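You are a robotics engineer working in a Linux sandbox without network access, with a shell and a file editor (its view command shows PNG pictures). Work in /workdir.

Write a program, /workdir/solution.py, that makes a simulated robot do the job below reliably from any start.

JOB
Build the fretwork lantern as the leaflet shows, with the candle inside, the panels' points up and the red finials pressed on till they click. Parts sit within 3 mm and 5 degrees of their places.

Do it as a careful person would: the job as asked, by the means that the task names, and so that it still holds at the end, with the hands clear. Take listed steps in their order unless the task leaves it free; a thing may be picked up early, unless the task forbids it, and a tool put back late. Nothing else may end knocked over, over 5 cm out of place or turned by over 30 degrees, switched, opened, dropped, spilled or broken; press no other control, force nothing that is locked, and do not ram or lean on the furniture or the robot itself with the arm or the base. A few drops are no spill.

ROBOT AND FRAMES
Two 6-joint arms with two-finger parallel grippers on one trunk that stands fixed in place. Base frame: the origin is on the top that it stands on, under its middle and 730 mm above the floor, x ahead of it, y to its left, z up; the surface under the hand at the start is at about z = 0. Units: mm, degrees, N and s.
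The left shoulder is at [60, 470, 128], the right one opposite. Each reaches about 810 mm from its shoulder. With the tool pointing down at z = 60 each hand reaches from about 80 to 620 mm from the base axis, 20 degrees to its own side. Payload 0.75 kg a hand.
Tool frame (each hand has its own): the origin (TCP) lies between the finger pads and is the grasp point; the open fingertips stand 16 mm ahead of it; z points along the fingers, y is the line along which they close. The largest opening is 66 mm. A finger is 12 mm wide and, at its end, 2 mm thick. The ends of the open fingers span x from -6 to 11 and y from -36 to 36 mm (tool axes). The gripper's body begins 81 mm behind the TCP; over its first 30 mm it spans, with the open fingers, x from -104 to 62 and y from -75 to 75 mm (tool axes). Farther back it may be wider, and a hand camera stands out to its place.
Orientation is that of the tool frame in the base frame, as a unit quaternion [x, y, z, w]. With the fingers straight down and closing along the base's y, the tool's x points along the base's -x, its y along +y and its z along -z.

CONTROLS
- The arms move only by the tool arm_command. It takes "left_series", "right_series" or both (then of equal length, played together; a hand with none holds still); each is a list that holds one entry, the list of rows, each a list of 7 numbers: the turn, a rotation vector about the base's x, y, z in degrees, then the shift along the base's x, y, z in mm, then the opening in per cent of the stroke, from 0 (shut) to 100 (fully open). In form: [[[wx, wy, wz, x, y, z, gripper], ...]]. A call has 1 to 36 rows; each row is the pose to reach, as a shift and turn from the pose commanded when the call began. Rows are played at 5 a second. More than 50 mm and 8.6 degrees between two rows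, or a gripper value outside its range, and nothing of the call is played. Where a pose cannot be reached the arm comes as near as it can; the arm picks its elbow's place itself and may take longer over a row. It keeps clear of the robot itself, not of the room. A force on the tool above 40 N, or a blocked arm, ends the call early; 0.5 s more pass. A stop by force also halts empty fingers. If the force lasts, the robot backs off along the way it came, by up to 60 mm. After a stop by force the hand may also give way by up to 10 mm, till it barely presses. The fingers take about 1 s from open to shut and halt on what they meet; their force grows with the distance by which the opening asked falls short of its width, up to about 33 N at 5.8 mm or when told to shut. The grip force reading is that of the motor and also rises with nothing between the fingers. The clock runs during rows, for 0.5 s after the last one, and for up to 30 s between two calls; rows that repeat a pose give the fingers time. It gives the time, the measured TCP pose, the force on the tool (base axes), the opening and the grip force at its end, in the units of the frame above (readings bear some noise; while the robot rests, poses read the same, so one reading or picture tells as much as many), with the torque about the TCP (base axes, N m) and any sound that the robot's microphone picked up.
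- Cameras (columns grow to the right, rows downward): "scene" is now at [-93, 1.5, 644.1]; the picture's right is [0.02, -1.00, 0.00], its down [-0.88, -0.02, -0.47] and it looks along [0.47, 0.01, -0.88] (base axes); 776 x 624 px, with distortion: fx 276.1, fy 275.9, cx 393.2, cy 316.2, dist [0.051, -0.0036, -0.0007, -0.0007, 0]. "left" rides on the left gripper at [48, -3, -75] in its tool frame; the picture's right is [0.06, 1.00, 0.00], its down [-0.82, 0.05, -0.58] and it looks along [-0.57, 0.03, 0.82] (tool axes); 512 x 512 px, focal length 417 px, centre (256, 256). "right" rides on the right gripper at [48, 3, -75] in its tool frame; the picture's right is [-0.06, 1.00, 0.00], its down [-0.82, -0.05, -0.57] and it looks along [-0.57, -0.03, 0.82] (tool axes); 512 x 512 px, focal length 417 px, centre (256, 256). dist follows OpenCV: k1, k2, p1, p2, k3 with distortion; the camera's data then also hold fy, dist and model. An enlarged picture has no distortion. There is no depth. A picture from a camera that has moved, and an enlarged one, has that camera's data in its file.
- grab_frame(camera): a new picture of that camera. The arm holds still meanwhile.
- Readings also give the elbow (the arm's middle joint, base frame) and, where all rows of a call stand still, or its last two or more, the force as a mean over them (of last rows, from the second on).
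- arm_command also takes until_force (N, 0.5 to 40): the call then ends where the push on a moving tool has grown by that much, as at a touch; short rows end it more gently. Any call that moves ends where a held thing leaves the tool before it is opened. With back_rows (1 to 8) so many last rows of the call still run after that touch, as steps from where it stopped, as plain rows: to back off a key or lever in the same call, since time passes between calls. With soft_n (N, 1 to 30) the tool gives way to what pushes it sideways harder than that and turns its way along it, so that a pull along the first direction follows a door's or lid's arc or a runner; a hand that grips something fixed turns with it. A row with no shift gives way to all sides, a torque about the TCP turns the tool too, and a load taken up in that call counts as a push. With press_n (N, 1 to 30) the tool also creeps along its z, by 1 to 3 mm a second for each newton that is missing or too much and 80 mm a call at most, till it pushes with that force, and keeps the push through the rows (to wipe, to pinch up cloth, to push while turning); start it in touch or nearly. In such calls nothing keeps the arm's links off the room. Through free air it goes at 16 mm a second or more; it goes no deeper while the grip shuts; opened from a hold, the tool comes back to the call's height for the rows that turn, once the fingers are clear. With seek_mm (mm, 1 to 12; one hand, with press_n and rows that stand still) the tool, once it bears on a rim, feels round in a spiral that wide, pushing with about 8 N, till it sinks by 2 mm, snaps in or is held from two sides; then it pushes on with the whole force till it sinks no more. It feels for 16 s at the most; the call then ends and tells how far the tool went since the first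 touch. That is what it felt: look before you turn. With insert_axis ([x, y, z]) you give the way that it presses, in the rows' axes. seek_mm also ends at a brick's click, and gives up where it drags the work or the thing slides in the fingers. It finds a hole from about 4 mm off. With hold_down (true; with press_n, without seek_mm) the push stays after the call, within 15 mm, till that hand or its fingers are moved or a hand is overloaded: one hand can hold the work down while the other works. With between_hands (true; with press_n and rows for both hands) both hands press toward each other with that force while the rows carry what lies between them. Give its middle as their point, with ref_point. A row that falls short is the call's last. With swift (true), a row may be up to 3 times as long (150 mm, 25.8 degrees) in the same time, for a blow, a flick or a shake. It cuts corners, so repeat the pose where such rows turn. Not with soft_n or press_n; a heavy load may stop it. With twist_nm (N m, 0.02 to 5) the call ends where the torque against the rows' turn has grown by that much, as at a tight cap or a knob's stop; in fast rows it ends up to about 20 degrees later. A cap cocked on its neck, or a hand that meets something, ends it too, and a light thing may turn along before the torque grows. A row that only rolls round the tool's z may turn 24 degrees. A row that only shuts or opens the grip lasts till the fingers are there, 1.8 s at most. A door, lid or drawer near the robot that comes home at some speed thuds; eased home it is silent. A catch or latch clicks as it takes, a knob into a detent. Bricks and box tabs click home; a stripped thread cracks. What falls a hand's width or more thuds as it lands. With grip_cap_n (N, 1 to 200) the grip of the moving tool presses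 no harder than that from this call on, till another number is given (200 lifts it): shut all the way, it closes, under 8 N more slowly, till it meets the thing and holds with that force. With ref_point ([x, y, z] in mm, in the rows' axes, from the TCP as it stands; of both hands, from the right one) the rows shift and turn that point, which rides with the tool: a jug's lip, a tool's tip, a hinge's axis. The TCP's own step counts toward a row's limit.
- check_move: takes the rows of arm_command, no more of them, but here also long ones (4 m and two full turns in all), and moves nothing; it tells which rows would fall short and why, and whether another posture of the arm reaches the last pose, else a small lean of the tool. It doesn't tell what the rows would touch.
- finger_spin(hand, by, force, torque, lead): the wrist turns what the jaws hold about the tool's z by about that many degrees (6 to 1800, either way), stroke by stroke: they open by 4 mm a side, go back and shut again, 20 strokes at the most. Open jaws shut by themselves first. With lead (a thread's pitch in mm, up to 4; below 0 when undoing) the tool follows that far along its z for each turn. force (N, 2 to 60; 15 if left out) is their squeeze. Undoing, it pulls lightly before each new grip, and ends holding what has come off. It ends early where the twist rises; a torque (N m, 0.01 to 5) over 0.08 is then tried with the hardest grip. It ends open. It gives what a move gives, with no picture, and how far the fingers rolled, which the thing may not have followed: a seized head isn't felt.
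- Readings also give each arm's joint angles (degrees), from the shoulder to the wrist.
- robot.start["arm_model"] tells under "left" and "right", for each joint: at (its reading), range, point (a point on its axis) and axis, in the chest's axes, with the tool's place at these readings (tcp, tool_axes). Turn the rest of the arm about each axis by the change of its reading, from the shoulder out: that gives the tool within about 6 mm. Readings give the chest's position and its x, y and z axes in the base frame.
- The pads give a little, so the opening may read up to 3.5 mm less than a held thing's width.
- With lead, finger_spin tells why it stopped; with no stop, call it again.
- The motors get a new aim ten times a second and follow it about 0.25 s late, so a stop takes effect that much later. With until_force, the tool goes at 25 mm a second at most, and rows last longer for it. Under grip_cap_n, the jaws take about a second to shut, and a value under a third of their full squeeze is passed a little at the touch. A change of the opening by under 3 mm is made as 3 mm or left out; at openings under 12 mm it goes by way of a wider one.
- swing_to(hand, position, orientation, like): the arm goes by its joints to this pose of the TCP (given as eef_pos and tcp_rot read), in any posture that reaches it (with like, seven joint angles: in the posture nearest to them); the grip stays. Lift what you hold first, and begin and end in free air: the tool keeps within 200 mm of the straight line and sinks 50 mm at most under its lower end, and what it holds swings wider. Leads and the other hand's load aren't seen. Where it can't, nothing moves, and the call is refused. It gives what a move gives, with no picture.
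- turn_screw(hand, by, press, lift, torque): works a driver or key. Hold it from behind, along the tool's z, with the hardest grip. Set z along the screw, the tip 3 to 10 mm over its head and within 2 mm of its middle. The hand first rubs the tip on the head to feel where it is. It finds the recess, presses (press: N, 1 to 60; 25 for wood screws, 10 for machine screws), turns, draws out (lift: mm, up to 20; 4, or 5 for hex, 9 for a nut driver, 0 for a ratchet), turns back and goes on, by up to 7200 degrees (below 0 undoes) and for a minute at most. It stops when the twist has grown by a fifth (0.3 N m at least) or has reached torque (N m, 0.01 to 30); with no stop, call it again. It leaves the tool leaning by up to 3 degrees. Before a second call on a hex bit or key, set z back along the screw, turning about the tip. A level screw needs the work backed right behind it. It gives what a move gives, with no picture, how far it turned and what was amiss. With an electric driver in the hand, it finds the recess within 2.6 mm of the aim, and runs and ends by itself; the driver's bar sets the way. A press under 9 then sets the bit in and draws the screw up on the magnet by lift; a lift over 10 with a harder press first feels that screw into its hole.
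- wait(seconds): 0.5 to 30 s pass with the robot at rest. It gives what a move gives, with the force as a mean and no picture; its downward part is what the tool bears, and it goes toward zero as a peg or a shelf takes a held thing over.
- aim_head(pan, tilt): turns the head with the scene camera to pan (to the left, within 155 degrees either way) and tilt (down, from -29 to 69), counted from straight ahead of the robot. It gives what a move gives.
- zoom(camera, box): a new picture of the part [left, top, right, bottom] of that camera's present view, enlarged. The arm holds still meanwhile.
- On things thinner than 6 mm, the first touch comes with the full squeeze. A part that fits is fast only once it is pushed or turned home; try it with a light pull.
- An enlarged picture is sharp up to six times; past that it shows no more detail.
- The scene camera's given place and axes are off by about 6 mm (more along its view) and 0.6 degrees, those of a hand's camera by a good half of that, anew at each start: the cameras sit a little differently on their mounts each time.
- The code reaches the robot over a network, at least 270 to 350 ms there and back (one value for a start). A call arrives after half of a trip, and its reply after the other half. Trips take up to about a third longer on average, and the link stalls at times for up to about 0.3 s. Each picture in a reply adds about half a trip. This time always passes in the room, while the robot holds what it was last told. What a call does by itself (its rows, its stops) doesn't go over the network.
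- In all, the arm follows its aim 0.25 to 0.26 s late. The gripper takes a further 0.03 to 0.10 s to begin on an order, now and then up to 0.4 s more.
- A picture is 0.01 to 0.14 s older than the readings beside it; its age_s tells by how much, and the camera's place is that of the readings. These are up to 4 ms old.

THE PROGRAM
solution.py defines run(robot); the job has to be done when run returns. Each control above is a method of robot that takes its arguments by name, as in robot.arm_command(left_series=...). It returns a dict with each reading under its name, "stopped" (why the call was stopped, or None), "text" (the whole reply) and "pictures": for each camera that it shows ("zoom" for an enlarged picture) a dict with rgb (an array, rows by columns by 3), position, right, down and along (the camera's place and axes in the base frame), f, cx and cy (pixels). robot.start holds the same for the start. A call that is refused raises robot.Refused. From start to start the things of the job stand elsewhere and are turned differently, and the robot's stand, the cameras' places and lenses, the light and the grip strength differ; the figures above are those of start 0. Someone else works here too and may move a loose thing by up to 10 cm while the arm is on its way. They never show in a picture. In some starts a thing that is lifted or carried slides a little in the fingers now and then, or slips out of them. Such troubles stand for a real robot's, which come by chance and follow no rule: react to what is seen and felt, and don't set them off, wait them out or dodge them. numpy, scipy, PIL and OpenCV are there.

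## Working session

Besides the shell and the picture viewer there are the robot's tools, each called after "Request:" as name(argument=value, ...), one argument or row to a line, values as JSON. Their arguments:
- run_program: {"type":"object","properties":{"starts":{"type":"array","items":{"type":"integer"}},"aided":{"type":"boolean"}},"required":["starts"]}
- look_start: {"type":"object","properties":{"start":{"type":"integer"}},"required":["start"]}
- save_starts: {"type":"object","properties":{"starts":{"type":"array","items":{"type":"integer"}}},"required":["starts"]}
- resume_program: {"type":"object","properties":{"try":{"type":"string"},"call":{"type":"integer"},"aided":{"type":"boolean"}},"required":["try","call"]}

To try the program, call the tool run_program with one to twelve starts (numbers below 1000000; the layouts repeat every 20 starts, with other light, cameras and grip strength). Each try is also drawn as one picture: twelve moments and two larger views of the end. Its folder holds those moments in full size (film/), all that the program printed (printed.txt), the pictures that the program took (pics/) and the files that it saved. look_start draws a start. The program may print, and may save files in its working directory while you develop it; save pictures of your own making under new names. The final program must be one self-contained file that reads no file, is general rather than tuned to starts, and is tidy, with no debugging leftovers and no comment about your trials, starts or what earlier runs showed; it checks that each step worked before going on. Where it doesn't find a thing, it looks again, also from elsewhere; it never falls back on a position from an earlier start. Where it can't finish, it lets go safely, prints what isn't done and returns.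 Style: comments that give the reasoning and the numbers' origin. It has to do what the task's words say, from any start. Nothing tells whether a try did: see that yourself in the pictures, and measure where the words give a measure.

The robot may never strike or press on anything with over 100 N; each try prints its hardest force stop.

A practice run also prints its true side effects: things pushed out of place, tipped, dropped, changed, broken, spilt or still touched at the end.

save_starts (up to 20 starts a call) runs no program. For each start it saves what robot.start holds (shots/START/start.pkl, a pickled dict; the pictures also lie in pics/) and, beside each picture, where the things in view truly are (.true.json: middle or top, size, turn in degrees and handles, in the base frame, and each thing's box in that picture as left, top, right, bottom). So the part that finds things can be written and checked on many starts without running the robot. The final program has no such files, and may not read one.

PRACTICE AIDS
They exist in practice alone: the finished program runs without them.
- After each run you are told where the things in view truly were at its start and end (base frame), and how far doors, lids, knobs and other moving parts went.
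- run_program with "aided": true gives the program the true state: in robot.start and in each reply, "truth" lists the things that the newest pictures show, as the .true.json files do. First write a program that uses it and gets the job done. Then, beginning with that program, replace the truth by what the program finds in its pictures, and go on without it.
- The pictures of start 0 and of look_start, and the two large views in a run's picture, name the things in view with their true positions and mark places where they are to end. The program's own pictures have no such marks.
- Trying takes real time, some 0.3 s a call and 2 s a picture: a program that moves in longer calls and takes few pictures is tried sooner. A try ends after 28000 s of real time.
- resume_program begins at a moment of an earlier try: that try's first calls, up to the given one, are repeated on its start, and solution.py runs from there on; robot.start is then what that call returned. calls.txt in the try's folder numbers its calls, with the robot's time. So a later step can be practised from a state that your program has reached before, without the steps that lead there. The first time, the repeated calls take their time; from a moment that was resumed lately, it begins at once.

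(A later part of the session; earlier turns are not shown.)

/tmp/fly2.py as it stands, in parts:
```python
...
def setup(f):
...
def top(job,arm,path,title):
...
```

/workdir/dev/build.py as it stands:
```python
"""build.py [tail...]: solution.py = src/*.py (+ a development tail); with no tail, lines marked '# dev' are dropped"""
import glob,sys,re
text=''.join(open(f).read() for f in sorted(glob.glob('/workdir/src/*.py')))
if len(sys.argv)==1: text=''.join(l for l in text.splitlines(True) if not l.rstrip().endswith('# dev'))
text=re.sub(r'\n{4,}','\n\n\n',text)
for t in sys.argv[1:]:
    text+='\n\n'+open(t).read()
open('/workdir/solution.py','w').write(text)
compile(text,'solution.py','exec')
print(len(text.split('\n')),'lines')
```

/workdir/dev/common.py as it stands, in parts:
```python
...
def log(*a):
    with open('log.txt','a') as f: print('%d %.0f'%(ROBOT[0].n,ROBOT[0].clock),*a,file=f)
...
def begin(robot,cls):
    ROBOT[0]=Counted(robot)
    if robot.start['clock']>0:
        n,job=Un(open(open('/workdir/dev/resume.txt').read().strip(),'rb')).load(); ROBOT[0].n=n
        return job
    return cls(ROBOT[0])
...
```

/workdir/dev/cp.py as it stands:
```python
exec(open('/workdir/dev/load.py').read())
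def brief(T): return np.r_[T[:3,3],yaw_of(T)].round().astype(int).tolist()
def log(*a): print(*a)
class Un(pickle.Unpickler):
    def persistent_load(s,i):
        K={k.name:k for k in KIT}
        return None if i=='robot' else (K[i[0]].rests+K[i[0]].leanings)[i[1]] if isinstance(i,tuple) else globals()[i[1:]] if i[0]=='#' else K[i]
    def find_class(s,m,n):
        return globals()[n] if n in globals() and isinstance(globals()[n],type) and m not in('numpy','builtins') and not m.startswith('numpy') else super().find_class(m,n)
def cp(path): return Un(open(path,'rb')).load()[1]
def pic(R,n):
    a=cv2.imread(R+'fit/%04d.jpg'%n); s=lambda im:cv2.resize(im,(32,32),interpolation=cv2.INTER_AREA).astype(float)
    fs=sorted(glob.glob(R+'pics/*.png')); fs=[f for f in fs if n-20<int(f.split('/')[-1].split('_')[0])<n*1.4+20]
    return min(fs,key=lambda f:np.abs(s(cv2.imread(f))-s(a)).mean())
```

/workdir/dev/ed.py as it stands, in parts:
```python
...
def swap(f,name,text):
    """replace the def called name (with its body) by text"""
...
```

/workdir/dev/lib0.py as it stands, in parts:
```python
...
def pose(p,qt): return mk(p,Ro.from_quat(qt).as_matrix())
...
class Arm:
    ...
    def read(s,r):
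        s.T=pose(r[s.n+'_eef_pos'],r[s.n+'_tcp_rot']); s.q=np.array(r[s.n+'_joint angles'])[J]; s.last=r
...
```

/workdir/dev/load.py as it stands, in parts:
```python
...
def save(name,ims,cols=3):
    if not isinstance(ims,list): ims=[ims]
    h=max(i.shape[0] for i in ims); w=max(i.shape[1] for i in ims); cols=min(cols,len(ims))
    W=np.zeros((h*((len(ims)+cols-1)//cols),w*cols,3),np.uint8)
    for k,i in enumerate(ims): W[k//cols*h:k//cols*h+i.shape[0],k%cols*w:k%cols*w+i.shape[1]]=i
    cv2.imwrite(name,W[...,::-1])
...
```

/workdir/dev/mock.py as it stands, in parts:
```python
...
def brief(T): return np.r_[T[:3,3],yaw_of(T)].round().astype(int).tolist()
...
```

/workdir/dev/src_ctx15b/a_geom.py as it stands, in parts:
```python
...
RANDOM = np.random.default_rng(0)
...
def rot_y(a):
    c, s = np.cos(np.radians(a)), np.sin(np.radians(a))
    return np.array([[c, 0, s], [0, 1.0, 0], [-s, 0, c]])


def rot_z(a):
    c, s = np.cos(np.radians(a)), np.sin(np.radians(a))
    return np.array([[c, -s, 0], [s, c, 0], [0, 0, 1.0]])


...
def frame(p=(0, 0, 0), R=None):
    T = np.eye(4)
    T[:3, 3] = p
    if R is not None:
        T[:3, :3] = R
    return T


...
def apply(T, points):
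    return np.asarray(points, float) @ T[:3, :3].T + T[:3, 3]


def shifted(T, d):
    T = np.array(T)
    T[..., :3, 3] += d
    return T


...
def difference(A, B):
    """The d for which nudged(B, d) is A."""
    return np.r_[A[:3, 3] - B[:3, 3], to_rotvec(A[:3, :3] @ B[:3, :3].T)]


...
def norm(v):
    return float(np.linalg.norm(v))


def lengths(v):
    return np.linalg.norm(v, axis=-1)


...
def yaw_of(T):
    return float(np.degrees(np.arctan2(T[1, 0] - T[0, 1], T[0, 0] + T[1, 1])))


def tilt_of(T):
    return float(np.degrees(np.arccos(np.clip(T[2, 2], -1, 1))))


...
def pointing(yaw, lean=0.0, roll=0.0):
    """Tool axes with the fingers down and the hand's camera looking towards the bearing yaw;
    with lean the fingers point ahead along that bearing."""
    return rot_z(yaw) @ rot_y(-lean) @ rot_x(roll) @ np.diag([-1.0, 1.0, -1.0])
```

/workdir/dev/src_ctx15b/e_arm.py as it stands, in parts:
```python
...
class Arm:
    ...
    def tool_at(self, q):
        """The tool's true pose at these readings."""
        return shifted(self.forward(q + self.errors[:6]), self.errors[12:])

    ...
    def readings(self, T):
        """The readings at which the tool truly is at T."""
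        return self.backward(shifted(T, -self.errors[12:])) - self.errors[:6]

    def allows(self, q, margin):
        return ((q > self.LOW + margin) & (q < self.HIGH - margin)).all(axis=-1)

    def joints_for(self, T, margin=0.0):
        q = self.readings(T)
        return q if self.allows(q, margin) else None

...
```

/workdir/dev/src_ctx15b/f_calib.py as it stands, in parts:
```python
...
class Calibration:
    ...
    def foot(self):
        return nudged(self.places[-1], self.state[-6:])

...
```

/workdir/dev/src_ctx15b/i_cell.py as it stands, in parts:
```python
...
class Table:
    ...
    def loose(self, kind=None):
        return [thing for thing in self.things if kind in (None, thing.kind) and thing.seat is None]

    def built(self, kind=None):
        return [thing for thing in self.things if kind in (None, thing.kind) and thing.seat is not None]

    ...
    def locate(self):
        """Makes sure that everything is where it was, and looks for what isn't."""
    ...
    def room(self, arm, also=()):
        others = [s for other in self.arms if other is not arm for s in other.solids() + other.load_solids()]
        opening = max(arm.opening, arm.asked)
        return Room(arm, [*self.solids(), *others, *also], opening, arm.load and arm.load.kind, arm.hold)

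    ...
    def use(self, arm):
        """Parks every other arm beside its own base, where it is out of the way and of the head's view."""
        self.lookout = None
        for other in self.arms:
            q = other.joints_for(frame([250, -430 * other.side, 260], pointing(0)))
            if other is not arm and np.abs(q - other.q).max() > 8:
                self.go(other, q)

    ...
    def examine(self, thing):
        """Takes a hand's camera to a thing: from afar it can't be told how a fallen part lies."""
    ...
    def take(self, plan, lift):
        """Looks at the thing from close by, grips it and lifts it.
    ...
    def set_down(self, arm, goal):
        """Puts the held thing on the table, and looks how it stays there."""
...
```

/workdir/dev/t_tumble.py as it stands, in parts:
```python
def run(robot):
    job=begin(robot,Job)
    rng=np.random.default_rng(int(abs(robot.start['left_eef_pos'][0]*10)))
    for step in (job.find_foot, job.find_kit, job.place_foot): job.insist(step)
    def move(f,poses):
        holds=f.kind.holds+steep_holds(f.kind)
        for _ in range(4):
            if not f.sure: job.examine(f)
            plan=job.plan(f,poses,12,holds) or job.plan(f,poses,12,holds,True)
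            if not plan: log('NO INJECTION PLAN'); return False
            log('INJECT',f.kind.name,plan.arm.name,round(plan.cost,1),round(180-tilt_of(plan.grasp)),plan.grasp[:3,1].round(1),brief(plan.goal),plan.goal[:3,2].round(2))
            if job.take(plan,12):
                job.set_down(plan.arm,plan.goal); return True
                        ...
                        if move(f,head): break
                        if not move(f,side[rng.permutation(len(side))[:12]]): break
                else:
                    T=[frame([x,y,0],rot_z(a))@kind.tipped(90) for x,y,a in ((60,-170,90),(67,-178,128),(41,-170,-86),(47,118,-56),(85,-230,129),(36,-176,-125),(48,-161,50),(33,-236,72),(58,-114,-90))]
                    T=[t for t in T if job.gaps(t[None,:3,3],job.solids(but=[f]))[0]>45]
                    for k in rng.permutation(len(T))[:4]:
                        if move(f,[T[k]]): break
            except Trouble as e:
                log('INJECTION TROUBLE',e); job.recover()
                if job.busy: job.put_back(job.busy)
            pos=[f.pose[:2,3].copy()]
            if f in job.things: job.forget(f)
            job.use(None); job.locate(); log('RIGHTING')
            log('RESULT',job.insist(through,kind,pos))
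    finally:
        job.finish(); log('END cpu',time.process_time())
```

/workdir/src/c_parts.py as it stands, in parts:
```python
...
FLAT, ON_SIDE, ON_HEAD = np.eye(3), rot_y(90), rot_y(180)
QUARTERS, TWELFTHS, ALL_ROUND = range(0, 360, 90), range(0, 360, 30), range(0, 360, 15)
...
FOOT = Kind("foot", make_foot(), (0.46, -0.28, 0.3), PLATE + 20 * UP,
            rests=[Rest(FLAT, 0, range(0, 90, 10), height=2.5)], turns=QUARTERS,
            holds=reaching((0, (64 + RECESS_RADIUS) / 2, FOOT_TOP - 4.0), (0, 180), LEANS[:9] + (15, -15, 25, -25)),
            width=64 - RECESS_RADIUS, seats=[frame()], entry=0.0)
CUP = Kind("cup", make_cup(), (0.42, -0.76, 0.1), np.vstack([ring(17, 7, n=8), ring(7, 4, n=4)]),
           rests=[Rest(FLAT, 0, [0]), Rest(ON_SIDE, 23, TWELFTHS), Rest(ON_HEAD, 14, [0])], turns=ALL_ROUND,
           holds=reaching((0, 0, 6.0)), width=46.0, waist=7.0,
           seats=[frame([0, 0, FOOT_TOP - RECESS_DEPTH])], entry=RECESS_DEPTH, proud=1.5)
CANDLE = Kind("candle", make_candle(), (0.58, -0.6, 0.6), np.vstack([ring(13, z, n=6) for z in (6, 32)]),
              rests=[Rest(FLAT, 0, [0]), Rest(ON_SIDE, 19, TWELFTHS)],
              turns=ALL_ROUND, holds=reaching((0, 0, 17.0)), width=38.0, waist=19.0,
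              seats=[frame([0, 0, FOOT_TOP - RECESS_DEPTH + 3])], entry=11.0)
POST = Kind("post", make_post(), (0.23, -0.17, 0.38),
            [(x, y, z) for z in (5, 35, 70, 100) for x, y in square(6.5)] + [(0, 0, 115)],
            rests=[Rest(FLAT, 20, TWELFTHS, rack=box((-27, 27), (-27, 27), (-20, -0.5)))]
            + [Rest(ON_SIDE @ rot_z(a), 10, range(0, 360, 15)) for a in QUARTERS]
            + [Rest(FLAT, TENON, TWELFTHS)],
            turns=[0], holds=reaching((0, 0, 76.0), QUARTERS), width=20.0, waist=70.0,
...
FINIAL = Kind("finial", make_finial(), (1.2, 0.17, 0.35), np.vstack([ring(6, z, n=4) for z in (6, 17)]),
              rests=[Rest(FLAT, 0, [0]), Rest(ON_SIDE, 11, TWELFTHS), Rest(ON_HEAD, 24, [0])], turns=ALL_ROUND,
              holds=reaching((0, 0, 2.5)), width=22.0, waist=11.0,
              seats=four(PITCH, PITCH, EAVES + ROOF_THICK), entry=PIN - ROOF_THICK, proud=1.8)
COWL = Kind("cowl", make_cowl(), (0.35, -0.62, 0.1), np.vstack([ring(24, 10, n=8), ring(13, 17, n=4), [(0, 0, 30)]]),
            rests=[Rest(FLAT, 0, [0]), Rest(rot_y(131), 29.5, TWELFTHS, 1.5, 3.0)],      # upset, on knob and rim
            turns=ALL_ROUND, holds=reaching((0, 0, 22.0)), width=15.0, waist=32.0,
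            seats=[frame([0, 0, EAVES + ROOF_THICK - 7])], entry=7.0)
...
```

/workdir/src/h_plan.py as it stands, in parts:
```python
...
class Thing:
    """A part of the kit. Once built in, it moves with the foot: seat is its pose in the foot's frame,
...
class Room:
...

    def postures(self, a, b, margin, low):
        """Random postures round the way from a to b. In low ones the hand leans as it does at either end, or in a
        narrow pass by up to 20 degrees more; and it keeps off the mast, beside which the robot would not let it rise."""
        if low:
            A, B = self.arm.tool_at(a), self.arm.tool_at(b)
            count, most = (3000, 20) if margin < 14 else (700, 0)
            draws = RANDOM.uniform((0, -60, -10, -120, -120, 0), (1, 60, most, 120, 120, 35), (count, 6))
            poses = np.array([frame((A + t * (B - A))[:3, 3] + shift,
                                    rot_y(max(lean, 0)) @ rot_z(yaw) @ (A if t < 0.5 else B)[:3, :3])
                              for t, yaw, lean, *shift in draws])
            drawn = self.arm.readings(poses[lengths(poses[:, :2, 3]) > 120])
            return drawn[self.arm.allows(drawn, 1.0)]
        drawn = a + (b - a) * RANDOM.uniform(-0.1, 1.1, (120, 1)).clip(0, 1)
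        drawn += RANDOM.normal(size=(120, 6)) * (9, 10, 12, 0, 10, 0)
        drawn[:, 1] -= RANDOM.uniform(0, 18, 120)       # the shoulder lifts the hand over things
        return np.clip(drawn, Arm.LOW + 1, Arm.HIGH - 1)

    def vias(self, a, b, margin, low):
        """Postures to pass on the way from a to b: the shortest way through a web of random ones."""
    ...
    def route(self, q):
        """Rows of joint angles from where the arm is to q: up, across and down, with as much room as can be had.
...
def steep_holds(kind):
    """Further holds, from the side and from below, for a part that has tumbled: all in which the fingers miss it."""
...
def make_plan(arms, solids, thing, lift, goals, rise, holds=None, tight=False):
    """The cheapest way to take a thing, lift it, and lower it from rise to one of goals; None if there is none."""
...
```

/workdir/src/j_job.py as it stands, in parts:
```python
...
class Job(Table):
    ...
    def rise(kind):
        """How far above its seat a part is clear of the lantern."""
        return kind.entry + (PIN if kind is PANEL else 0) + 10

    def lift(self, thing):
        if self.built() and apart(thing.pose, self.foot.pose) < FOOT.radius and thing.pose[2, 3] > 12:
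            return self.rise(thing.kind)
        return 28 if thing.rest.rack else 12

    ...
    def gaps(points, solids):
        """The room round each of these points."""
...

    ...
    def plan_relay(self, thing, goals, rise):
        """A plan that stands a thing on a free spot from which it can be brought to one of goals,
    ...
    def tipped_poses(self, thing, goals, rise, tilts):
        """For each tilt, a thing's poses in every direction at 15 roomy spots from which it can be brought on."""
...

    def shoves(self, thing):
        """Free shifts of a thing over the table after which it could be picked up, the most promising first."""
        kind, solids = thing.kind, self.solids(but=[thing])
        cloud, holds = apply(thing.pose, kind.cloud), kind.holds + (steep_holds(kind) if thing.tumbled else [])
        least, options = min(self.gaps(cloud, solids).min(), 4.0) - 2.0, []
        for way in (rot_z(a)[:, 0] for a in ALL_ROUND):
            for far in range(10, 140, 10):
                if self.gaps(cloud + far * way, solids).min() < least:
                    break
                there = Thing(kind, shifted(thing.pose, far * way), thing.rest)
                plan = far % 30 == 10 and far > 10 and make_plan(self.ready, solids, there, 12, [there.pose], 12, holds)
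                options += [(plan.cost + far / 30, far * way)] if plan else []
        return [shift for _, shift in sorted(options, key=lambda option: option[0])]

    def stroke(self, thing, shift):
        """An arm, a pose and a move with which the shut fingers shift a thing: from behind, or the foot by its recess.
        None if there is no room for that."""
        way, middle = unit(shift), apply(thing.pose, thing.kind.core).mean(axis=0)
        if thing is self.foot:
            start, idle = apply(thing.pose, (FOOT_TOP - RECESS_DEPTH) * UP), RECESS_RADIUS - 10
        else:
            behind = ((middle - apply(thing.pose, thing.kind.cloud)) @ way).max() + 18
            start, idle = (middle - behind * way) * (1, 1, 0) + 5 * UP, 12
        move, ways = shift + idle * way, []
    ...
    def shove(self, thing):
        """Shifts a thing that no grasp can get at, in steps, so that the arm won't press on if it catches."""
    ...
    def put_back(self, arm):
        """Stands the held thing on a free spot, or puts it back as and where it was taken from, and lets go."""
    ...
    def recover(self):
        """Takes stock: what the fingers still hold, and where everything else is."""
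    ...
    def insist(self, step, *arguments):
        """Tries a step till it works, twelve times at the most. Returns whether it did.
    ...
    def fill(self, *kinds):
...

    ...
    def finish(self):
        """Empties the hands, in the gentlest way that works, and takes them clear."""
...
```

```bash
cd /workdir; cat dev/ed.py; sed -n 1,411p src/i_cell.py
```

```text
import re
def sub(f,a,b,n=1):
    p='/workdir/'+(f if '/' in f else 'src/'+f.replace('.py','')+'.py'); s=open(p).read()
    assert s.count(a)>=1,(f,a)
    assert n is None or s.count(a)==n,(f,a,s.count(a))
    open(p,'w').write(s.replace(a,b))
def swap(f,name,text):
    """replace the def called name (with its body) by text"""
    p='/workdir/'+(f if '/' in f else 'src/'+f.replace('.py','')+'.py'); L=open(p).read().split('\n')
    i=[k for k,l in enumerate(L) if re.match(r'\s*def %s\('%name,l)]; assert len(i)==1,(name,i); i=i[0]
    ind=len(L[i])-len(L[i].lstrip()); j=i+1
    while j<len(L) and (not L[j].strip() or len(L[j])-len(L[j].lstrip())>ind): j+=1
    while not L[j-1].strip(): j-=1
    if not text.strip():
        while j<len(L) and not L[j].strip(): j+=1
    open(p,'w').write('\n'.join(L[:i]+(text.strip('\n').split('\n') if text.strip() else [])+L[j:]))


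# ----------------------------------------------------------------------------
# The work table: what stands on it, and the moves that every step is made of.
# ----------------------------------------------------------------------------
class Table:
    def __init__(self, robot):
        self.robot = robot
        self.arms = [Arm(robot, "left"), Arm(robot, "right")]
        self.calibration = Calibration(self.arms)
        self.things, self.lost, self.leaflet, self.racks = [], [], [], []
        self.foot = None
        self.lookout = None         # the arm whose camera watches the other one work, if any
        robot.aim_head(pan=0, tilt=62)          # from here on the head stays still, so that it can be calibrated
        self.head = View(robot.grab_frame(camera="scene")["pictures"]["scene"])

    # -- what is where --
    def solids(self, but=()):
        """All that stands on the table."""
        but = [*but, *(arm.load for arm in self.arms)]
        parts = [s for thing in self.things if thing not in but for s in thing.solids()]
        return STAND + self.leaflet + self.racks + parts

    def loose(self, kind=None):
        return [thing for thing in self.things if kind in (None, thing.kind) and thing.seat is None]

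    def built(self, kind=None):
        return [thing for thing in self.things if kind in (None, thing.kind) and thing.seat is not None]

    def lacking(self, kind):
        return kind.count - sum(thing.kind is kind for thing in self.things)

    @property
    def busy(self):
        """The arm that holds something, if any."""
        return next((arm for arm in self.arms if arm.load), None)

    def forget(self, thing):
        self.things.remove(thing)
        self.lost.append(thing)
        if thing is self.foot:
            self.foot = None

    def lantern(self, parts):
        """The foot and these parts as one shape."""
        shape = FOOT.shape
        for part in parts:
            shape = shape.joined(part.kind.shape, part.seat)
        return shape

    def put(self, thing, pose):
        thing.pose = pose
        if thing is self.foot:
            for part in self.built():
                part.pose = pose @ part.seat

    def fit(self, views, thing, guesses, sigma, tries=700):
        """The best fit of a thing from any of these guesses, with everything else hiding it."""
        others = self.solids(but=[thing])
        others += [s for arm in self.arms if arm.load not in (None, thing) for s in arm.load.solids()]
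        fits = [fit_pose(views, thing.kind.shape, guess, sigma, others, tries) for guess in guesses]
        return max(fits, key=lambda fit: fit.merit)

    # -- the head's view --
    def head_shot(self, point):
        """The sharpest picture that the head can give of what is round a point."""
        view = enlarged(self.robot, "scene", self.head, point, 6)
        view.pose, view.screens = self.head.pose, [s for arm in self.arms for s in arm.solids()]
        return view

    def find(self, view, kind, count, anywhere, but=None):
        """Poses and rests of up to count further parts in a picture: as the kit is laid out, or however they are."""
        known = [thing for thing in self.things if thing not in (but, *(arm.load for arm in self.arms))]
        floors = []
        if anywhere and (kind.round or kind is POST):       # their colour shows against the foot and the roof
            floors = self.racks + [s for thing in known if thing.kind in (FOOT, ROOF) for s in thing.solids()]
        search = Search(view, self.leaflet + [s for thing in known for s in thing.solids()], floors)
        racked = [thing.pose for thing in self.loose(kind) if thing.rest.rack and thing in known]
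        return search.find(kind, count, kind.rests + kind.leanings if anywhere else kind.rests[:1], racked)

    def search(self, view, anywhere):
        """Looks in a picture for the parts that are lacking."""
        for kind in (POST, PANEL, FOOT, ROOF, COWL, CUP, CANDLE, FINIAL):       # the tall ones hide the others
            for pose, rest in self.find(view, kind, self.lacking(kind), anywhere) if self.lacking(kind) else []:
                thing = Thing(kind, pose, rest, sure=not anywhere or bool(rest.rack))
                thing.tried = [way for old in self.lost if old.kind is kind and apart(old.pose, pose) < 15
                               for way in old.tried]
                self.things.append(thing)
                self.racks += [(rest.rack, upright(pose))] if rest.rack else []
                log('   found', kind.name, (kind.rests + kind.leanings).index(rest), brief(pose))  # dev
        self.foot = next(iter(self.loose(FOOT)), None)

    def overview(self):
        self.use(self.busy)
        view = overview(self.robot)
        view.pose, view.screens = self.head.pose, [s for arm in self.arms for s in arm.solids() + arm.load_solids()]
        return view

    def survey(self):
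        """Finds the leaflet and the kit as it is laid out, with its racks."""
        view = self.overview()
        self.things, self.racks = [self.foot] if self.foot else [], []
        self.leaflet = find_leaflet(view)
        self.search(view, anywhere=False)

    def locate(self):
        """Makes sure that everything is where it was, and looks for what isn't."""
        view = self.overview()
        if not self.follow_lantern(view):
            self.use(None)          # a hand and what it holds may hide it
            view = self.overview()
            if not self.follow_lantern(view):
                if self.built():
                    raise Trouble("the lantern is not to be seen")
                self.forget(self.foot)
        for thing in self.loose():
            if thing is not self.foot and thing not in [arm.load for arm in self.arms]:
                fit = self.fit([view], thing, [thing.pose], np.multiply(thing.rest.sigma, (0.7, 0.7, 0.3, 1, 1, 0.4)))
                if fit.support < 0.55 and fit.count > 15:
                    log('   gone', thing.kind.name, brief(thing.pose), fit.support, fit.count)  # dev
                    self.forget(thing)
                elif fit.support > 0.7 and apart(fit.pose, thing.pose) > 3:
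                    thing.pose = fit.pose
        self.search(view, anywhere=True)

    def follow_lantern(self, view):
        """Finds the lantern again, though it may have been moved by 10 cm and turned. Returns False if it can't."""
        if self.foot is None or self.foot in [arm.load for arm in self.arms]:
            return True
        parts, here = self.built(), self.foot.pose
        shape, others = self.lantern(parts), self.solids(but=[self.foot] + parts)
        fit = fit_pose([view], shape, here, [3, 3, 0.3, 0.1, 0.1, 2], others)
        if fit.support < 0.65:
            search = Search(view, [])
            likeness = [(kind, search.likeness(kind)) for kind in {FOOT} | {part.kind for part in parts}]
            core = {kind: np.vstack([apply(part.seat, kind.core) for part in parts if part.kind is kind] or [kind.core])
                    for kind, _ in likeness}
            guesses = [nudged(here, [x, y, 0, 0, 0, a]) for x in range(-120, 121, 8) for y in range(-120, 121, 8)
                       for a in range(-40, 45, 10)]
            guesses.sort(key=lambda T: -sum(sample(image, view.project(apply(T, core[kind]))).sum()
                                            for kind, image in likeness))
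            fit = max((fit_pose([view], shape, T, [5, 5, 0.3, 0.1, 0.1, 5], [], tries=700) for T in guesses[:12]),
                      key=lambda fit: fit.merit)
        log('   lantern', round(fit.support, 2), fit.count, difference(fit.pose, here))  # dev
        if fit.support < 0.55 or fit.count < 60:
            return False
        if apart(fit.pose, here) > 2 or abs(difference(fit.pose, here)[5]) > 1:
            self.put(self.foot, upright(shifted(fit.pose, -fit.pose[2, 3] * UP)))
        return True

    def needed(self, kind):
        """The loose parts of a kind, of which there must be one."""
        if not self.loose(kind):
            self.hunt(kind)
        if not self.loose(kind):
            raise Trouble(f"no {kind.name} is to be seen")
        return self.loose(kind)

    def hunt_all(self):
        for kind in KIT:
            if self.lacking(kind):
                self.hunt(kind)

    def hunt(self, kind):
        """Looks for a lacking part with the hands' cameras, first where the head can't see.
        An arm that isn't calibrated sees things up to 30 mm off, and would take known ones for new."""
        points = table_grid(25.0).reshape(-1, 3) + 10 * UP
        points = points[(points[:, 0] < 520) & (np.abs(points[:, 1]) < 420)]
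        solids, wanted = self.solids(), self.lacking(kind)
        worth = 1.0 + 12 * hidden(self.head.eye, points, solids + [s for arm in self.arms for s in arm.solids()], 8.0)
        for arm, _ in itertools.product(self.ready or self.arms, range(4)):
            if self.lacking(kind) < wanted:
                return
            self.use(arm)
            room, best = self.room(arm), None
            for q in arm.viewpoints(points, 330, 450)[:80]:
                view = arm.view_at(q)
                seen = view.shows(points, 25) & (view.project(points)[:, 1] < 300) & (lengths(points - view.eye) < 550)
                seen[seen] = ~hidden(view.eye, points[seen], solids, 5.0)
                if (best is None or worth @ seen > worth @ best[1]) and room.at(q, 45.0) >= 45.0:
                    best = (q, seen)
            if best:
                self.go(arm, best[0], Arm.STROKE)
                worth[best[1]] *= 0.1
                self.search(arm.look(), anywhere=True)

    # -- moves --
    def room(self, arm, also=()):
        others = [s for other in self.arms if other is not arm for s in other.solids() + other.load_solids()]
        opening = max(arm.opening, arm.asked)
        return Room(arm, [*self.solids(), *others, *also], opening, arm.load and arm.load.kind, arm.hold)

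    def go(self, arm, q, opening=None):
        if q is None:
            raise Trouble(f"the {arm.name} arm can't reach that far")
        if Room(arm, self.solids(), arm.opening if opening is None else opening).at(q, 0.0) < -5:
            raise Trouble(f"the {arm.name} hand has no room there")        # as when a part has swung in its fingers
        arm.fix_aim()
        arm.asked = arm.asked if opening is None else opening
        arm.follow(self.room(arm).route(q))

    def use(self, arm):
        """Parks every other arm beside its own base, where it is out of the way and of the head's view."""
        self.lookout = None
        for other in self.arms:
            q = other.joints_for(frame([250, -430 * other.side, 260], pointing(0)))
            if other is not arm and np.abs(q - other.q).max() > 8:
                self.go(other, q)

    # -- calibration --
    def calibrate(self, arm):
        """Looks at the foot from one posture after another, each the most telling, till none tells much."""
        cal, misses = self.calibration, 0
        for _ in range(10):
            room, solids = self.room(arm), self.solids(but=[self.foot])
            marks = apply(cal.foot, [(*c, FOOT_TOP) for c in CORNERS + square(62)])
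            choice = [q for q in arm.viewpoints([apply(cal.foot, FOOT_TOP * UP)], 230, 360)[:70]
                      if hidden(arm.camera_at(q)[:3, 3], marks, solids, 3.0).sum() < 2 and room.at(q, 45.0) >= 45.0]
            q = max(choice[:35], key=lambda q: cal.worth(arm, q) - np.abs(q - arm.q).max() / 150, default=None)
            if q is None or cal.worth(arm, q) < 1.0:
                return
            self.use(arm)
            self.go(arm, q)
            misses = 0 if cal.observe(arm, arm.look(), solids) else misses + 1
            if misses > 1:
                raise Trouble("the foot isn't where it was")
            self.put(self.foot, cal.foot)

    def calibrate_all(self):
        """First the arms; then the head's camera, good to 6 mm and 0.6 degrees, is made to agree with them."""
        vague = not self.calibration.sights
        self.calibration.new_place(upright(shifted(self.foot.pose, -self.foot.pose[2, 3] * UP)), 8 if vague else 3, 1.5)
        for arm in sorted(self.arms, key=lambda arm: apart(arm.tool, self.foot.pose)):
            self.calibrate(arm)
        self.use(None)
        view = self.head_shot(self.foot.pose[:3, 3])
        spread = spread_about(frame(view.eye), self.foot.pose, [5, 5, 7, 0.5, 0.5, 0.5]) * (1.0 if vague else 0.16)
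        fit = fit_pose([view], FOOT.shape, self.foot.pose, spread, self.solids(but=[self.foot]), tries=5000)
        if fit.support < 0.65:
            raise Trouble("the foot isn't where it was")
        self.head.correct(self.foot.pose @ inv(fit.pose))
        log('calibrated', brief(self.foot.pose), difference(fit.pose, self.foot.pose), [sum(s[0] is arm for s in self.calibration.sights) for arm in self.arms], *[arm.errors for arm in self.arms])  # dev

    @property
    def ready(self):
        """The arms that have seen enough of the foot to be trusted."""
        return [arm for arm in self.arms if sum(sight[0] is arm for sight in self.calibration.sights) >= 3]

    # -- taking and leaving --
    def face(self, post, views):
        """Gives a post the quarter turn that puts its grooves where the pictures show them; its edges can hardly tell.
        A groove is darker than the wood on either side, or the table shows through it: its contrast is 0.25 or more,
        and that of a plain face 0.18 at the most. Returns whether the post had to be turned."""
        middles = np.array([(x, 0, POST_BODY) for x in (-6.3, -7.5, -8.7)] + [(-10, 0, z) for z in (30, 50, 70, 90)])
        marks = (middles[:, None] + [(0, 0, 0), (0, -6, 0), (0, 6, 0)]).reshape(-1, 3)
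        normals = np.where(middles[:, 2:] == POST_BODY, UP, (-1, 0, 0))
        poses, grooved = [post.pose @ frame(R=rot_z(a)) for a in QUARTERS], np.zeros(4)
        screens = self.solids(but=[post]) + post.solids()[:1]       # the last is its pin
        for view, (k, T) in itertools.product(views, enumerate(poses)):
            points = apply(T, marks)
            clear = view.shows(points) & ~hidden(view.eye, points, screens + view.screens, 0.8)
            facing = (unit(view.eye - points[::3]) * (normals @ T[:3, :3].T)).sum(axis=1) > 0.25
            seen = facing & clear.reshape(-1, 3).all(axis=1)
            colours = view.colours(view.project(points).reshape(-1, 3, 2))
            looks = np.dstack([np.log(colours.sum(axis=2) + 10), 3 * warmth(colours)])
            contrast = lengths(looks[:, 1:] - looks[:, :1]).min(axis=1)
            grooved[k] += np.median(contrast[seen]) - 0.22 if seen.any() else 0
        best = np.argmax(grooved + np.roll(grooved, -1) + (0.05, 0, 0, 0))
        log('   grooves', grooved, 'TURNED' if best else '')  # dev
        post.pose = poses[best]
        return best > 0

    def see(self, thing, view):
        """Puts a thing's pose right from a hand's picture, in which it may also turn up elsewhere or upset."""
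        kind, before = thing.kind, thing.pose
        guesses = [before @ frame(R=rot_z(a)) for a in (QUARTERS if kind is POST else [0])]
        fit = self.fit([view], thing, guesses, [*thing.rest.sigma[:5], min(thing.rest.sigma[5], 3)], 2500)
        log('   seen', round(fit.support, 2), difference(fit.pose, before))  # dev
        found = [(fit.pose, thing.rest)] if fit.support > 0.7 else []
        for pose, rest in [] if found and thing.sure else self.find(view, kind, 1, anywhere=True, but=thing):
            other = self.fit([view], thing, [pose], [1.0] * 6, 2500)
            if not found or other.merit > fit.merit - 0.05 * fit.count:
                found = [(pose, rest)]
            log('   refound', kind.name, round(fit.merit), round(other.merit), fit.count, other.count, (kind.rests + kind.leanings).index(rest), brief(pose))  # dev
        if not found:
            self.forget(thing)
            raise Trouble(f"the {kind.name} isn't where it was")
        (thing.pose, thing.rest), thing.sure = found[0], True
        if kind is POST:
            self.face(thing, [view])
        if apart(thing.pose, before) > 15:
            thing.tried = []

    def examine(self, thing):
        """Takes a hand's camera to a thing: from afar it can't be told how a fallen part lies."""
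        core, solids = apply(thing.pose, thing.kind.core), self.solids(but=[thing])
        for arm in sorted(self.ready, key=lambda arm: norm(arm.shoulder - core[0])):
            room, near = self.room(arm), 150 + 2 * thing.kind.radius
            choice = [q for q in arm.viewpoints([core.mean(axis=0)], near, near + 90)[:80]
                      if not hidden(arm.camera_at(q)[:3, 3], core, solids, 2.0).any() and room.at(q, 30.0) >= 30.0]
            if choice:
                self.use(arm)
                self.go(arm, min(choice, key=lambda q: strain(arm, arm.tool_at(q), 0)), Arm.STROKE)
                return self.see(thing, arm.look())

    def reconcile(self, views, thing, guess, spread):
        """A hand's camera that sees little of the lantern is placed only roughly by it. The held part, which the
        other cameras see too, places it better. Returns whether the first view has been put right that way."""
        if views[0].slack is None or len(views) == 1:
            return False
        slack, views[0].slack = np.pad(views[0].slack, (0, 3)), None
        own = self.fit(views[:1], thing, [guess], spread)
        rest = self.fit(views[1:], thing, [own.pose], own.covariance + slack)
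        if min(own.support, rest.support) < 0.8:
            return False
        shift = slack @ np.linalg.solve(own.covariance + slack, difference(rest.pose, own.pose))
        views[0].correct(frame(shift[:3]))
        log('      reconciled', shift[:3], round(own.support, 2), round(rest.support, 2))  # dev
        return True

    def see_load(self, arm, views, sigma):
        """Finds how the hand holds its part. The first picture is the hand's own.
        A part may slide down and swing between the pads, but it can hardly move across them."""
        thing, tool = arm.load, views[0].tool
        guess, pad = tool @ arm.hold, tool @ frame(PAD)
        firm = spread_about(pad, guess, [sigma] * 4 + [1.5, sigma])
        fit = self.fit(views, thing, [guess], firm)
        if fit.support < 0.8 and self.reconcile(views, thing, guess, firm):
            return self.see_load(arm, views, sigma)
        for enough, slides, swings, spread in ((0.92, (0, 5, 10), [0], [2.5, 0.6, 2.5, 1.2, 2.5, 0.8]),
                                               (0.7, (0, 10, 20), range(-45, 46, 15), [4, 1, 4, 2, 5, 1.5])):
            if fit.support < enough:
                guesses = [shifted(pad @ frame(R=rot_y(swing)) @ inv(pad) @ guess, -slide * UP)
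                           for slide in slides for swing in swings]
                other = self.fit(views, thing, guesses, spread_about(pad, guess, spread), 7500 // len(guesses))
                fit = other if other.merit > fit.merit + 0.15 * fit.count else fit
        if fit.support < 0.65 and len(views) > 1:       # the cameras disagree: go by the nearer ones
            return self.see_load(arm, views[:-1], sigma)
        if fit.support < 0.6:
            raise Trouble(f"the {thing.kind.name} isn't in the fingers as it should be")
        if norm(difference(fit.pose @ inv(guess) @ pad, pad)[:3]) > 2.5 or norm(difference(fit.pose, guess)[3:]) > 4: log('   SLID', round(fit.support, 2), difference(fit.pose @ inv(guess) @ pad, pad))  # dev
        # A round part's turn about its own axis can't be seen, and stays as it was.
        thing.pose = fit.pose @ frame(R=rot_z(yaw_of(inv(fit.pose) @ guess) if thing.kind.round else 0))
        arm.hold = inv(tool) @ thing.pose

    def vantage(self, arm, T):
        """The nearest posture back along the fingers from T at which the hand has 12 mm to spare."""
        room = self.room(arm)
        for back, up in itertools.product(np.arange(BACK_OFF, 140, 10), (0, 15)):
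            q = arm.joints_for(shifted(T, up * UP - back * T[:3, 2]))
            if q is not None and room.at(q, 12.0) >= 12.0:
                return q
        return arm.joints_for(shifted(T, -BACK_OFF * T[:3, 2]))

    def take(self, plan, lift):
        """Looks at the thing from close by, grips it and lifts it.
        Returns False, with the thing's pose put right, if that isn't what the plan counted on."""
        arm, thing, kind = plan.arm, plan.thing, plan.thing.kind
        before, turn = thing.pose, plan.turn
        self.use(arm)
        thing.tried.append((arm, plan.grasp))
        self.go(arm, self.vantage(arm, before @ turn @ plan.grasp), kind.opening)
        self.see(thing, arm.look())
        if apart(thing.pose, before) > 5 or norm(difference(thing.pose, before)[3:]) > 8:
            del thing.tried[-1:]
            return False
        T = thing.pose @ turn @ plan.grasp
        arm.slide(shifted(T, -25 * T[:3, 2]), pace=8)
        arm.slide(T, pace=6)
        if norm(difference(arm.tool, T)[:3]) > 8:
            raise Trouble(f"the fingers can't get round the {kind.name}")
        arm.settle(T, PAD, within=1.0, tries=4)
        hold = inv(arm.tool) @ thing.pose @ turn
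        hold[1, 3] = inv(plan.grasp)[1, 3]          # the fingers centre what they close on
        arm.grip(0.0)
        if not max(kind.width - 4.5, 1.2) < arm.opening < kind.width + 3:          # the pads give by up to 3.5 mm
            raise Trouble(f"the fingers didn't close on the {kind.name}")
        arm.load, arm.hold, thing.home = thing, hold, thing.pose @ turn
        thing.seat, thing.place, thing.done = None, None, False
        if arm.by_mast:
            arm.draw_back(BACK_OFF)
        else:
            arm.slide(shifted(arm.tool, lift * UP), pace=4, free=False)
        self.see_load(arm, [arm.look()], 1.5)
        log('   hold', difference(arm.hold, inv(plan.grasp)), arm.opening)  # dev
        return True

    def leave(self, arm):
        """Opens the fingers and draws them back. The thing is taken to stay where the hand had it."""
        thing = arm.load
        thing.pose, arm.load, arm.hold = arm.carried, None, None
        arm.grip(thing.kind.opening)
        arm.draw_back(BACK_OFF)

    def set_down(self, arm, goal):
        """Puts the held thing on the table, and looks how it stays there."""
        thing = arm.load
        self.go(arm, arm.joints_for(shifted(goal, 12 * UP) @ inv(arm.hold)))
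        for push in (2.0, 5.0, 8.0):
            self.see_load(arm, [arm.look()], 0.5)
            arm.slide(shifted(goal, -push * UP) @ inv(arm.hold), pace=3, free=False)
            short = arm.carried[2, 3] - goal[2, 3]
            if short < 2 or arm.pressure > 6:
                break
        if short > 8:           # far from the foot, an arm's heights are off by up to 5 mm
            raise Trouble(f"something lies where the {thing.kind.name} was to go")
        self.leave(arm)
        thing.rest, thing.tried = thing.kind.standing or thing.rest, []
        thing.sure = tilt_of(goal) < 1 and thing.rest is thing.kind.standing
        thing.pose = upright(thing.pose) if thing.sure else thing.pose
        self.see(thing, arm.look())
```

```bash
cd /workdir; cat > /tmp/sh2.py <<'E'
__name__='x'
exec(open('/tmp/fly2.py').read())
job=cp('/workdir/runs/061_start2017/cp_install5.pkl')
post=job.loose(POST)[0]
ims=[]
for P in [frame([222-5.7,255-55,10],rot_z(84))@frame(R=ON_SIDE), frame([222+5.7,255+55,10],rot_z(-96))@frame(R=ON_SIDE), frame([226,200,10],rot_z(90))@frame(R=ON_SIDE)]:
    post.pose,post.rest=P,POST.rests[1]
    im=top(job,job.arms[0],[],'')
    ims.append(im)
    solids=job.solids(but=[post]); cloud=apply(P,POST.cloud); least=min(job.gaps(cloud,solids).min(),4.)-2
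    holds=POST.holds+steep_holds(POST)
    print('least',least)
    for a in ALL_ROUND:
        way=rot_z(a)[:,0]; s=''
        for far in range(10,220,10):
            if job.gaps(cloud+far*way,solids).min()<least: break
            th=Thing(POST,shifted(P,far*way),post.rest)
            s+='o' if make_plan(job.ready,solids,th,12,[th.pose],12,holds) else 't' if make_plan(job.ready,solids,th,12,[th.pose],12,holds,True) else '.'
        if s: print(a,s)
save('/tmp/fly.png',ims)
E
time python3 /tmp/sh2.py
```

```text
least -0.9198343539763414
0 ..
15 ..
30 ..
45 ..
60 ....
75 .......oo
90 ......oo
255 .
270 ......
285 .....
300 ....
315 ..
330 ..
345 ..
least -1.0328209440712328
0 ..
15 ..
30 ..
45 ..
60 ...
75 ..........
90 .......
255 .
270 .......
285 .....
300 ...
315 ..
330 ..
345 ..
least 2.0
0 .
15 .
30 ..
45 ..
60 ...
75 ......
90 ....
105 .
120 .
135 .
225 .
240 .
255 ...
270 .....
285 .....
300 ...
315 ..
330 ..
345 .
real	0m27.994s
user	0m27.891s
sys	0m0.082s
```

View /tmp/fly.png

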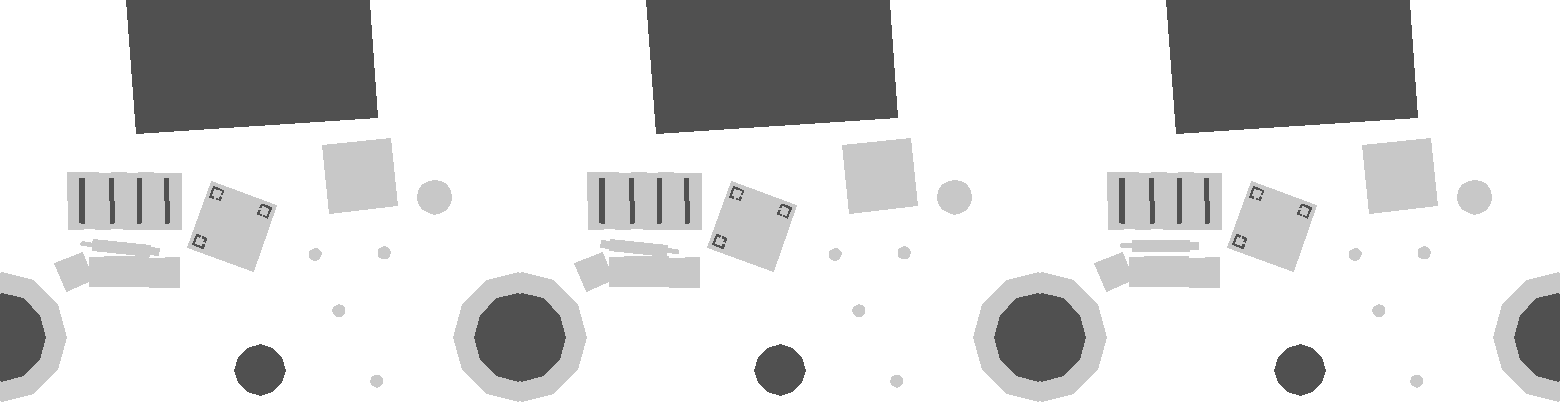

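```bash
cd /workdir; cat > /tmp/e1.py <<'E'
exec(open('/workdir/dev/ed.py').read())
swap('j_job','shoves','''
    def shoves(self, thing):
        """Free shifts over the table, the most promising first, after which a thing that is hemmed in could be
        picked up. There are none for a thing that is racked, lies on another, bears others or might topple."""
        kind, solids = thing.kind, self.solids(but=[thing])
        cloud, holds = apply(thing.pose, kind.cloud), kind.holds + (steep_holds(kind) if thing.tumbled else [])

        def pick_up(shift):
            there = Thing(kind, shifted(thing.pose, shift), thing.rest)
            return make_plan(self.ready, solids, there, 12, [there.pose], 12, holds)

        low = cloud[:, 2].min() < 4 and cloud[:, 2].max() < 50
        if not low or thing.rest.rack or thing is self.foot and self.built() or pick_up(np.zeros(3)):
            return []
        least, options = min(self.gaps(cloud, solids).min(), 4.0) - 2.0, []
        for way in (rot_z(a)[:, 0] for a in ALL_ROUND):
            for far in range(10, 140, 10):
                if self.gaps(cloud + far * way, solids).min() < least:
                    break
                plan = far % 30 == 10 and far > 10 and pick_up(far * way)
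                options += [(plan.cost + far / 30, far * way)] if plan else []
        return [shift for _, shift in sorted(options, key=lambda option: option[0])]
''')
swap('h_plan','postures','''
    def postures(self, a, b, margin, low):
        """Random postures round the way from a to b. In low ones the hand leans as it does at either end, or in a
        narrow pass up to 20 degrees more; and it keeps off the mast, beside which the robot would not let it rise."""
        if low:
            A, B = self.arm.tool_at(a), self.arm.tool_at(b)
            count, most = (3000, 20) if margin < 14 else (700, 0)
            draws = RANDOM.uniform((0, -60, -10, -120, -120, 0), (1, 60, most, 120, 120, 35), (count, 6))
            poses = np.array([frame((A + t * (B - A))[:3, 3] + shift,
                                    rot_y(max(lean, 0)) @ rot_z(yaw) @ (A if t < 0.5 else B)[:3, :3])
                              for t, yaw, lean, *shift in draws])
            drawn = self.arm.readings(poses[lengths(poses[:, :2, 3]) > 120])
            return drawn[self.arm.allows(drawn, 1.0)]
        drawn = a + (b - a) * RANDOM.uniform(-0.1, 1.1, (120, 1)).clip(0, 1)
        drawn += RANDOM.normal(size=(120, 6)) * (9, 10, 12, 0, 10, 0)
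        drawn[:, 1] -= RANDOM.uniform(0, 18, 120)       # the shoulder lifts the hand over things
        return np.clip(drawn, Arm.LOW + 1, Arm.HIGH - 1)
''')
E
python3 /tmp/e1.py; python3 dev/build.py && python3 dev/lint.py -a; cat > /tmp/sh3.py <<'E'
__name__='x'
exec(open('/tmp/fly2.py').read())
rng=np.random.default_rng(0)
for run in ('061_start2015','063_start2045'):
  job,arm,q=setup(glob.glob('/workdir/runs/%s/cp_find_kit0.pkl'%run)[-1])
  path=job.room(arm).route(q)
  P=[arm.tool_at(k)@arm.hold for k in path]
  arm.load=arm.hold=None
  for o in job.arms: o.q=o.joints_for(frame([250,-430*o.side,260],pointing(0)))
  print(run,len(path))
  for T in P[::3]:
    job.foot.pose=frame([*(T[:2,3]+rng.normal(size=2)*8),0],rot_z(yaw_of(T)+rng.normal()*5))
    g=job.gaps(apply(job.foot.pose,FOOT.cloud),job.solids(but=[job.foot])).min()
    t=time.time()
    p=job.plan(job.foot,[job.site],12) or job.plan_relay(job.foot,[job.site],12) or job.plan(job.foot,[job.site],12,None,True)
    s=''
    if not p:
        S=job.shoves(job.foot); r=None
        for sh in S[:12]:
            r=job.stroke(job.foot,sh)
            if r: break
        s=(len(S), r and (sh.round().tolist(),r[0].name,round(180-tilt_of(r[1]))))
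    print(brief(job.foot.pose),'h',round(apply(T,FOOT.cloud)[:,2].min()),'gap',round(g),p and round(p.cost,1),s,round(time.time()-t,1))
E
time python3 /tmp/sh3.py
```

```text
2560 lines
attribute? 137 hull.equations
attribute? 138 hull.simplices
attribute? 2532 contextlib.suppress
attribute? 137 hull.equations
unused: []
long: []
   low way 10.0 True 4 1 7
061_start2015 54
[58, 260, 0, -139] h 22 gap -2 4.8  0.4
[53, 254, 0, -139] h 43 gap 3 4.7  0.4
[33, 247, 0, -134] h 52 gap 22 4.3  0.1
[11, 235, 0, -139] h 51 gap 38 3.6  0.2
[4, 238, 0, -164] h 47 gap 37 4.0  0.0
[19, 231, 0, -179] h 43 gap 55 3.3  0.0
[30, 239, 0, 173] h 37 gap 44 2.7  0.1
[52, 195, 0, 172] h 40 gap 22 4.0  0.4
[63, 172, 0, 163] h 42 gap 3 None (7, ([-18.0, 68.0, 0.0], 'left', 30)) 2.2
[52, 157, 0, 176] h 44 gap 25 6.3  0.1
[58, 140, 0, -168] h 40 gap 20 3.5  0.1
[79, 121, 0, -147] h 34 gap 6 2.6  0.1
[75, 111, 0, -139] h 33 gap 10 4.1  0.1
[127, 83, 0, -119] h 33 gap 2 0.7  0.1
[165, 80, 0, -107] h 34 gap -3 0.1  0.0
[174, 76, 0, -90] h 34 gap 7 0.0  0.0
[224, 72, 0, -98] h 25 gap 4 0.0  0.0
[242, 60, 0, -97] h 14 gap 16 0.0  0.0
   low way 14.0 True 4 4 6
063_start2045 57
[94, 212, 0, 46] h 23 gap 9 1.8  0.1
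[109, 195, 0, 38] h 44 gap -4 1.5  0.1
[93, 161, 0, 35] h 48 gap 12 1.6  0.2
[92, 160, 0, 22] h 48 gap 18 1.9  0.1
[119, 128, 0, 28] h 46 gap -9 1.6  0.1
[96, 88, 0, 22] h 54 gap 14 2.6  0.1
[139, 32, 0, 15] h 66 gap 5 1.4  0.1
[140, -7, 0, -1] h 70 gap 32 1.6  0.1
[160, 6, 0, -5] h 68 gap 28 0.8  0.1
[184, -25, 0, 7] h 54 gap 51 0.5  0.1
[206, -26, 0, 34] h 47 gap 34 0.2  0.1
[251, -42, 0, 58] h 48 gap 29 0.3  0.1
[258, -28, 0, 66] h 49 gap 36 0.3  0.1
[268, -42, 0, 92] h 54 gap 33 0.2  0.1
[285, -54, 0, 97] h 63 gap 18 0.2  0.1
[275, -49, 0, 118] h 69 gap 19 0.1  0.1
[288, -35, 0, 132] h 56 gap -12 0.1  0.1
[280, -1, 0, 150] h 44 gap 11 0.0  0.1
[272, 13, 0, 147] h 33 gap 4 0.0  0.1
real	0m16.193s
user	0m16.239s
sys	0m0.070s
```

```bash
cd /workdir; cat > dev/t_shove.py <<'E'
def run(robot):
    job=begin(robot,Job)
    rng=np.random.default_rng(int(abs(robot.start['left_eef_pos'][0]*10)))
    for step in (job.find_foot, job.find_kit): job.insist(step)
    def move(f,poses):
        holds=f.kind.holds+steep_holds(f.kind)
        for _ in range(4):
            if not f.sure: job.examine(f)
            plan=job.plan(f,poses,12,holds) or job.plan(f,poses,12,holds,True)
            if not plan: log('NO INJECTION PLAN'); return False
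            log('INJECT',f.kind.name,plan.arm.name,round(plan.cost,1),round(180-tilt_of(plan.grasp)),brief(plan.goal))
            if job.take(plan,job.lift(f)):
                job.set_down(plan.arm,plan.goal); return True
    def free(thing):
        solids=job.solids(but=[thing]); cloud=apply(thing.pose,thing.kind.cloud); out=[]
        least=min(job.gaps(cloud,solids).min(),4.0)-2
        for a in rng.permutation(list(ALL_ROUND)):
            way=rot_z(a)[:,0]
            if all(job.gaps(cloud+far*way,solids).min()>=least for far in range(10,60,10)) and norm((thing.pose[:3,3]+40*way)[:2])<380: out.append(40*way)
        return out
    job.shoves=free
    def trial(f):
        before=f.pose.copy()
        try: job.shove(f)
        except Trouble as e:
            log('SHOVE TROUBLE',e); job.recover()
        log('SHOVED',f.kind.name,difference(f.pose,before),round(tilt_of(f.pose)))
    try:
        trial(job.foot); trial(job.foot)
        job.insist(job.place_foot)
        for kind in (POST,FINIAL):
            try:
                f=job.loose(kind)[rng.integers(len(job.loose(kind)))]
                side,=job.tipped_poses(f,[job.foot.pose@kind.seats[0]],30,[90])
                if not move(f,side): continue
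            except Trouble as e:
                log('INJECTION TROUBLE',e); job.recover()
                if job.busy: job.put_back(job.busy)
                continue
            trial(f)
            if f in job.things: trial(f)
        trial(job.loose(COWL)[0])
        del job.shoves
        job.use(None); job.locate()
        job.fill(CUP,CANDLE,POST)
    finally:
        job.finish(); log('END cpu',time.process_time())
E
python3 dev/build.py dev/common.py dev/t_shove.py
```

```text
2713 lines
```

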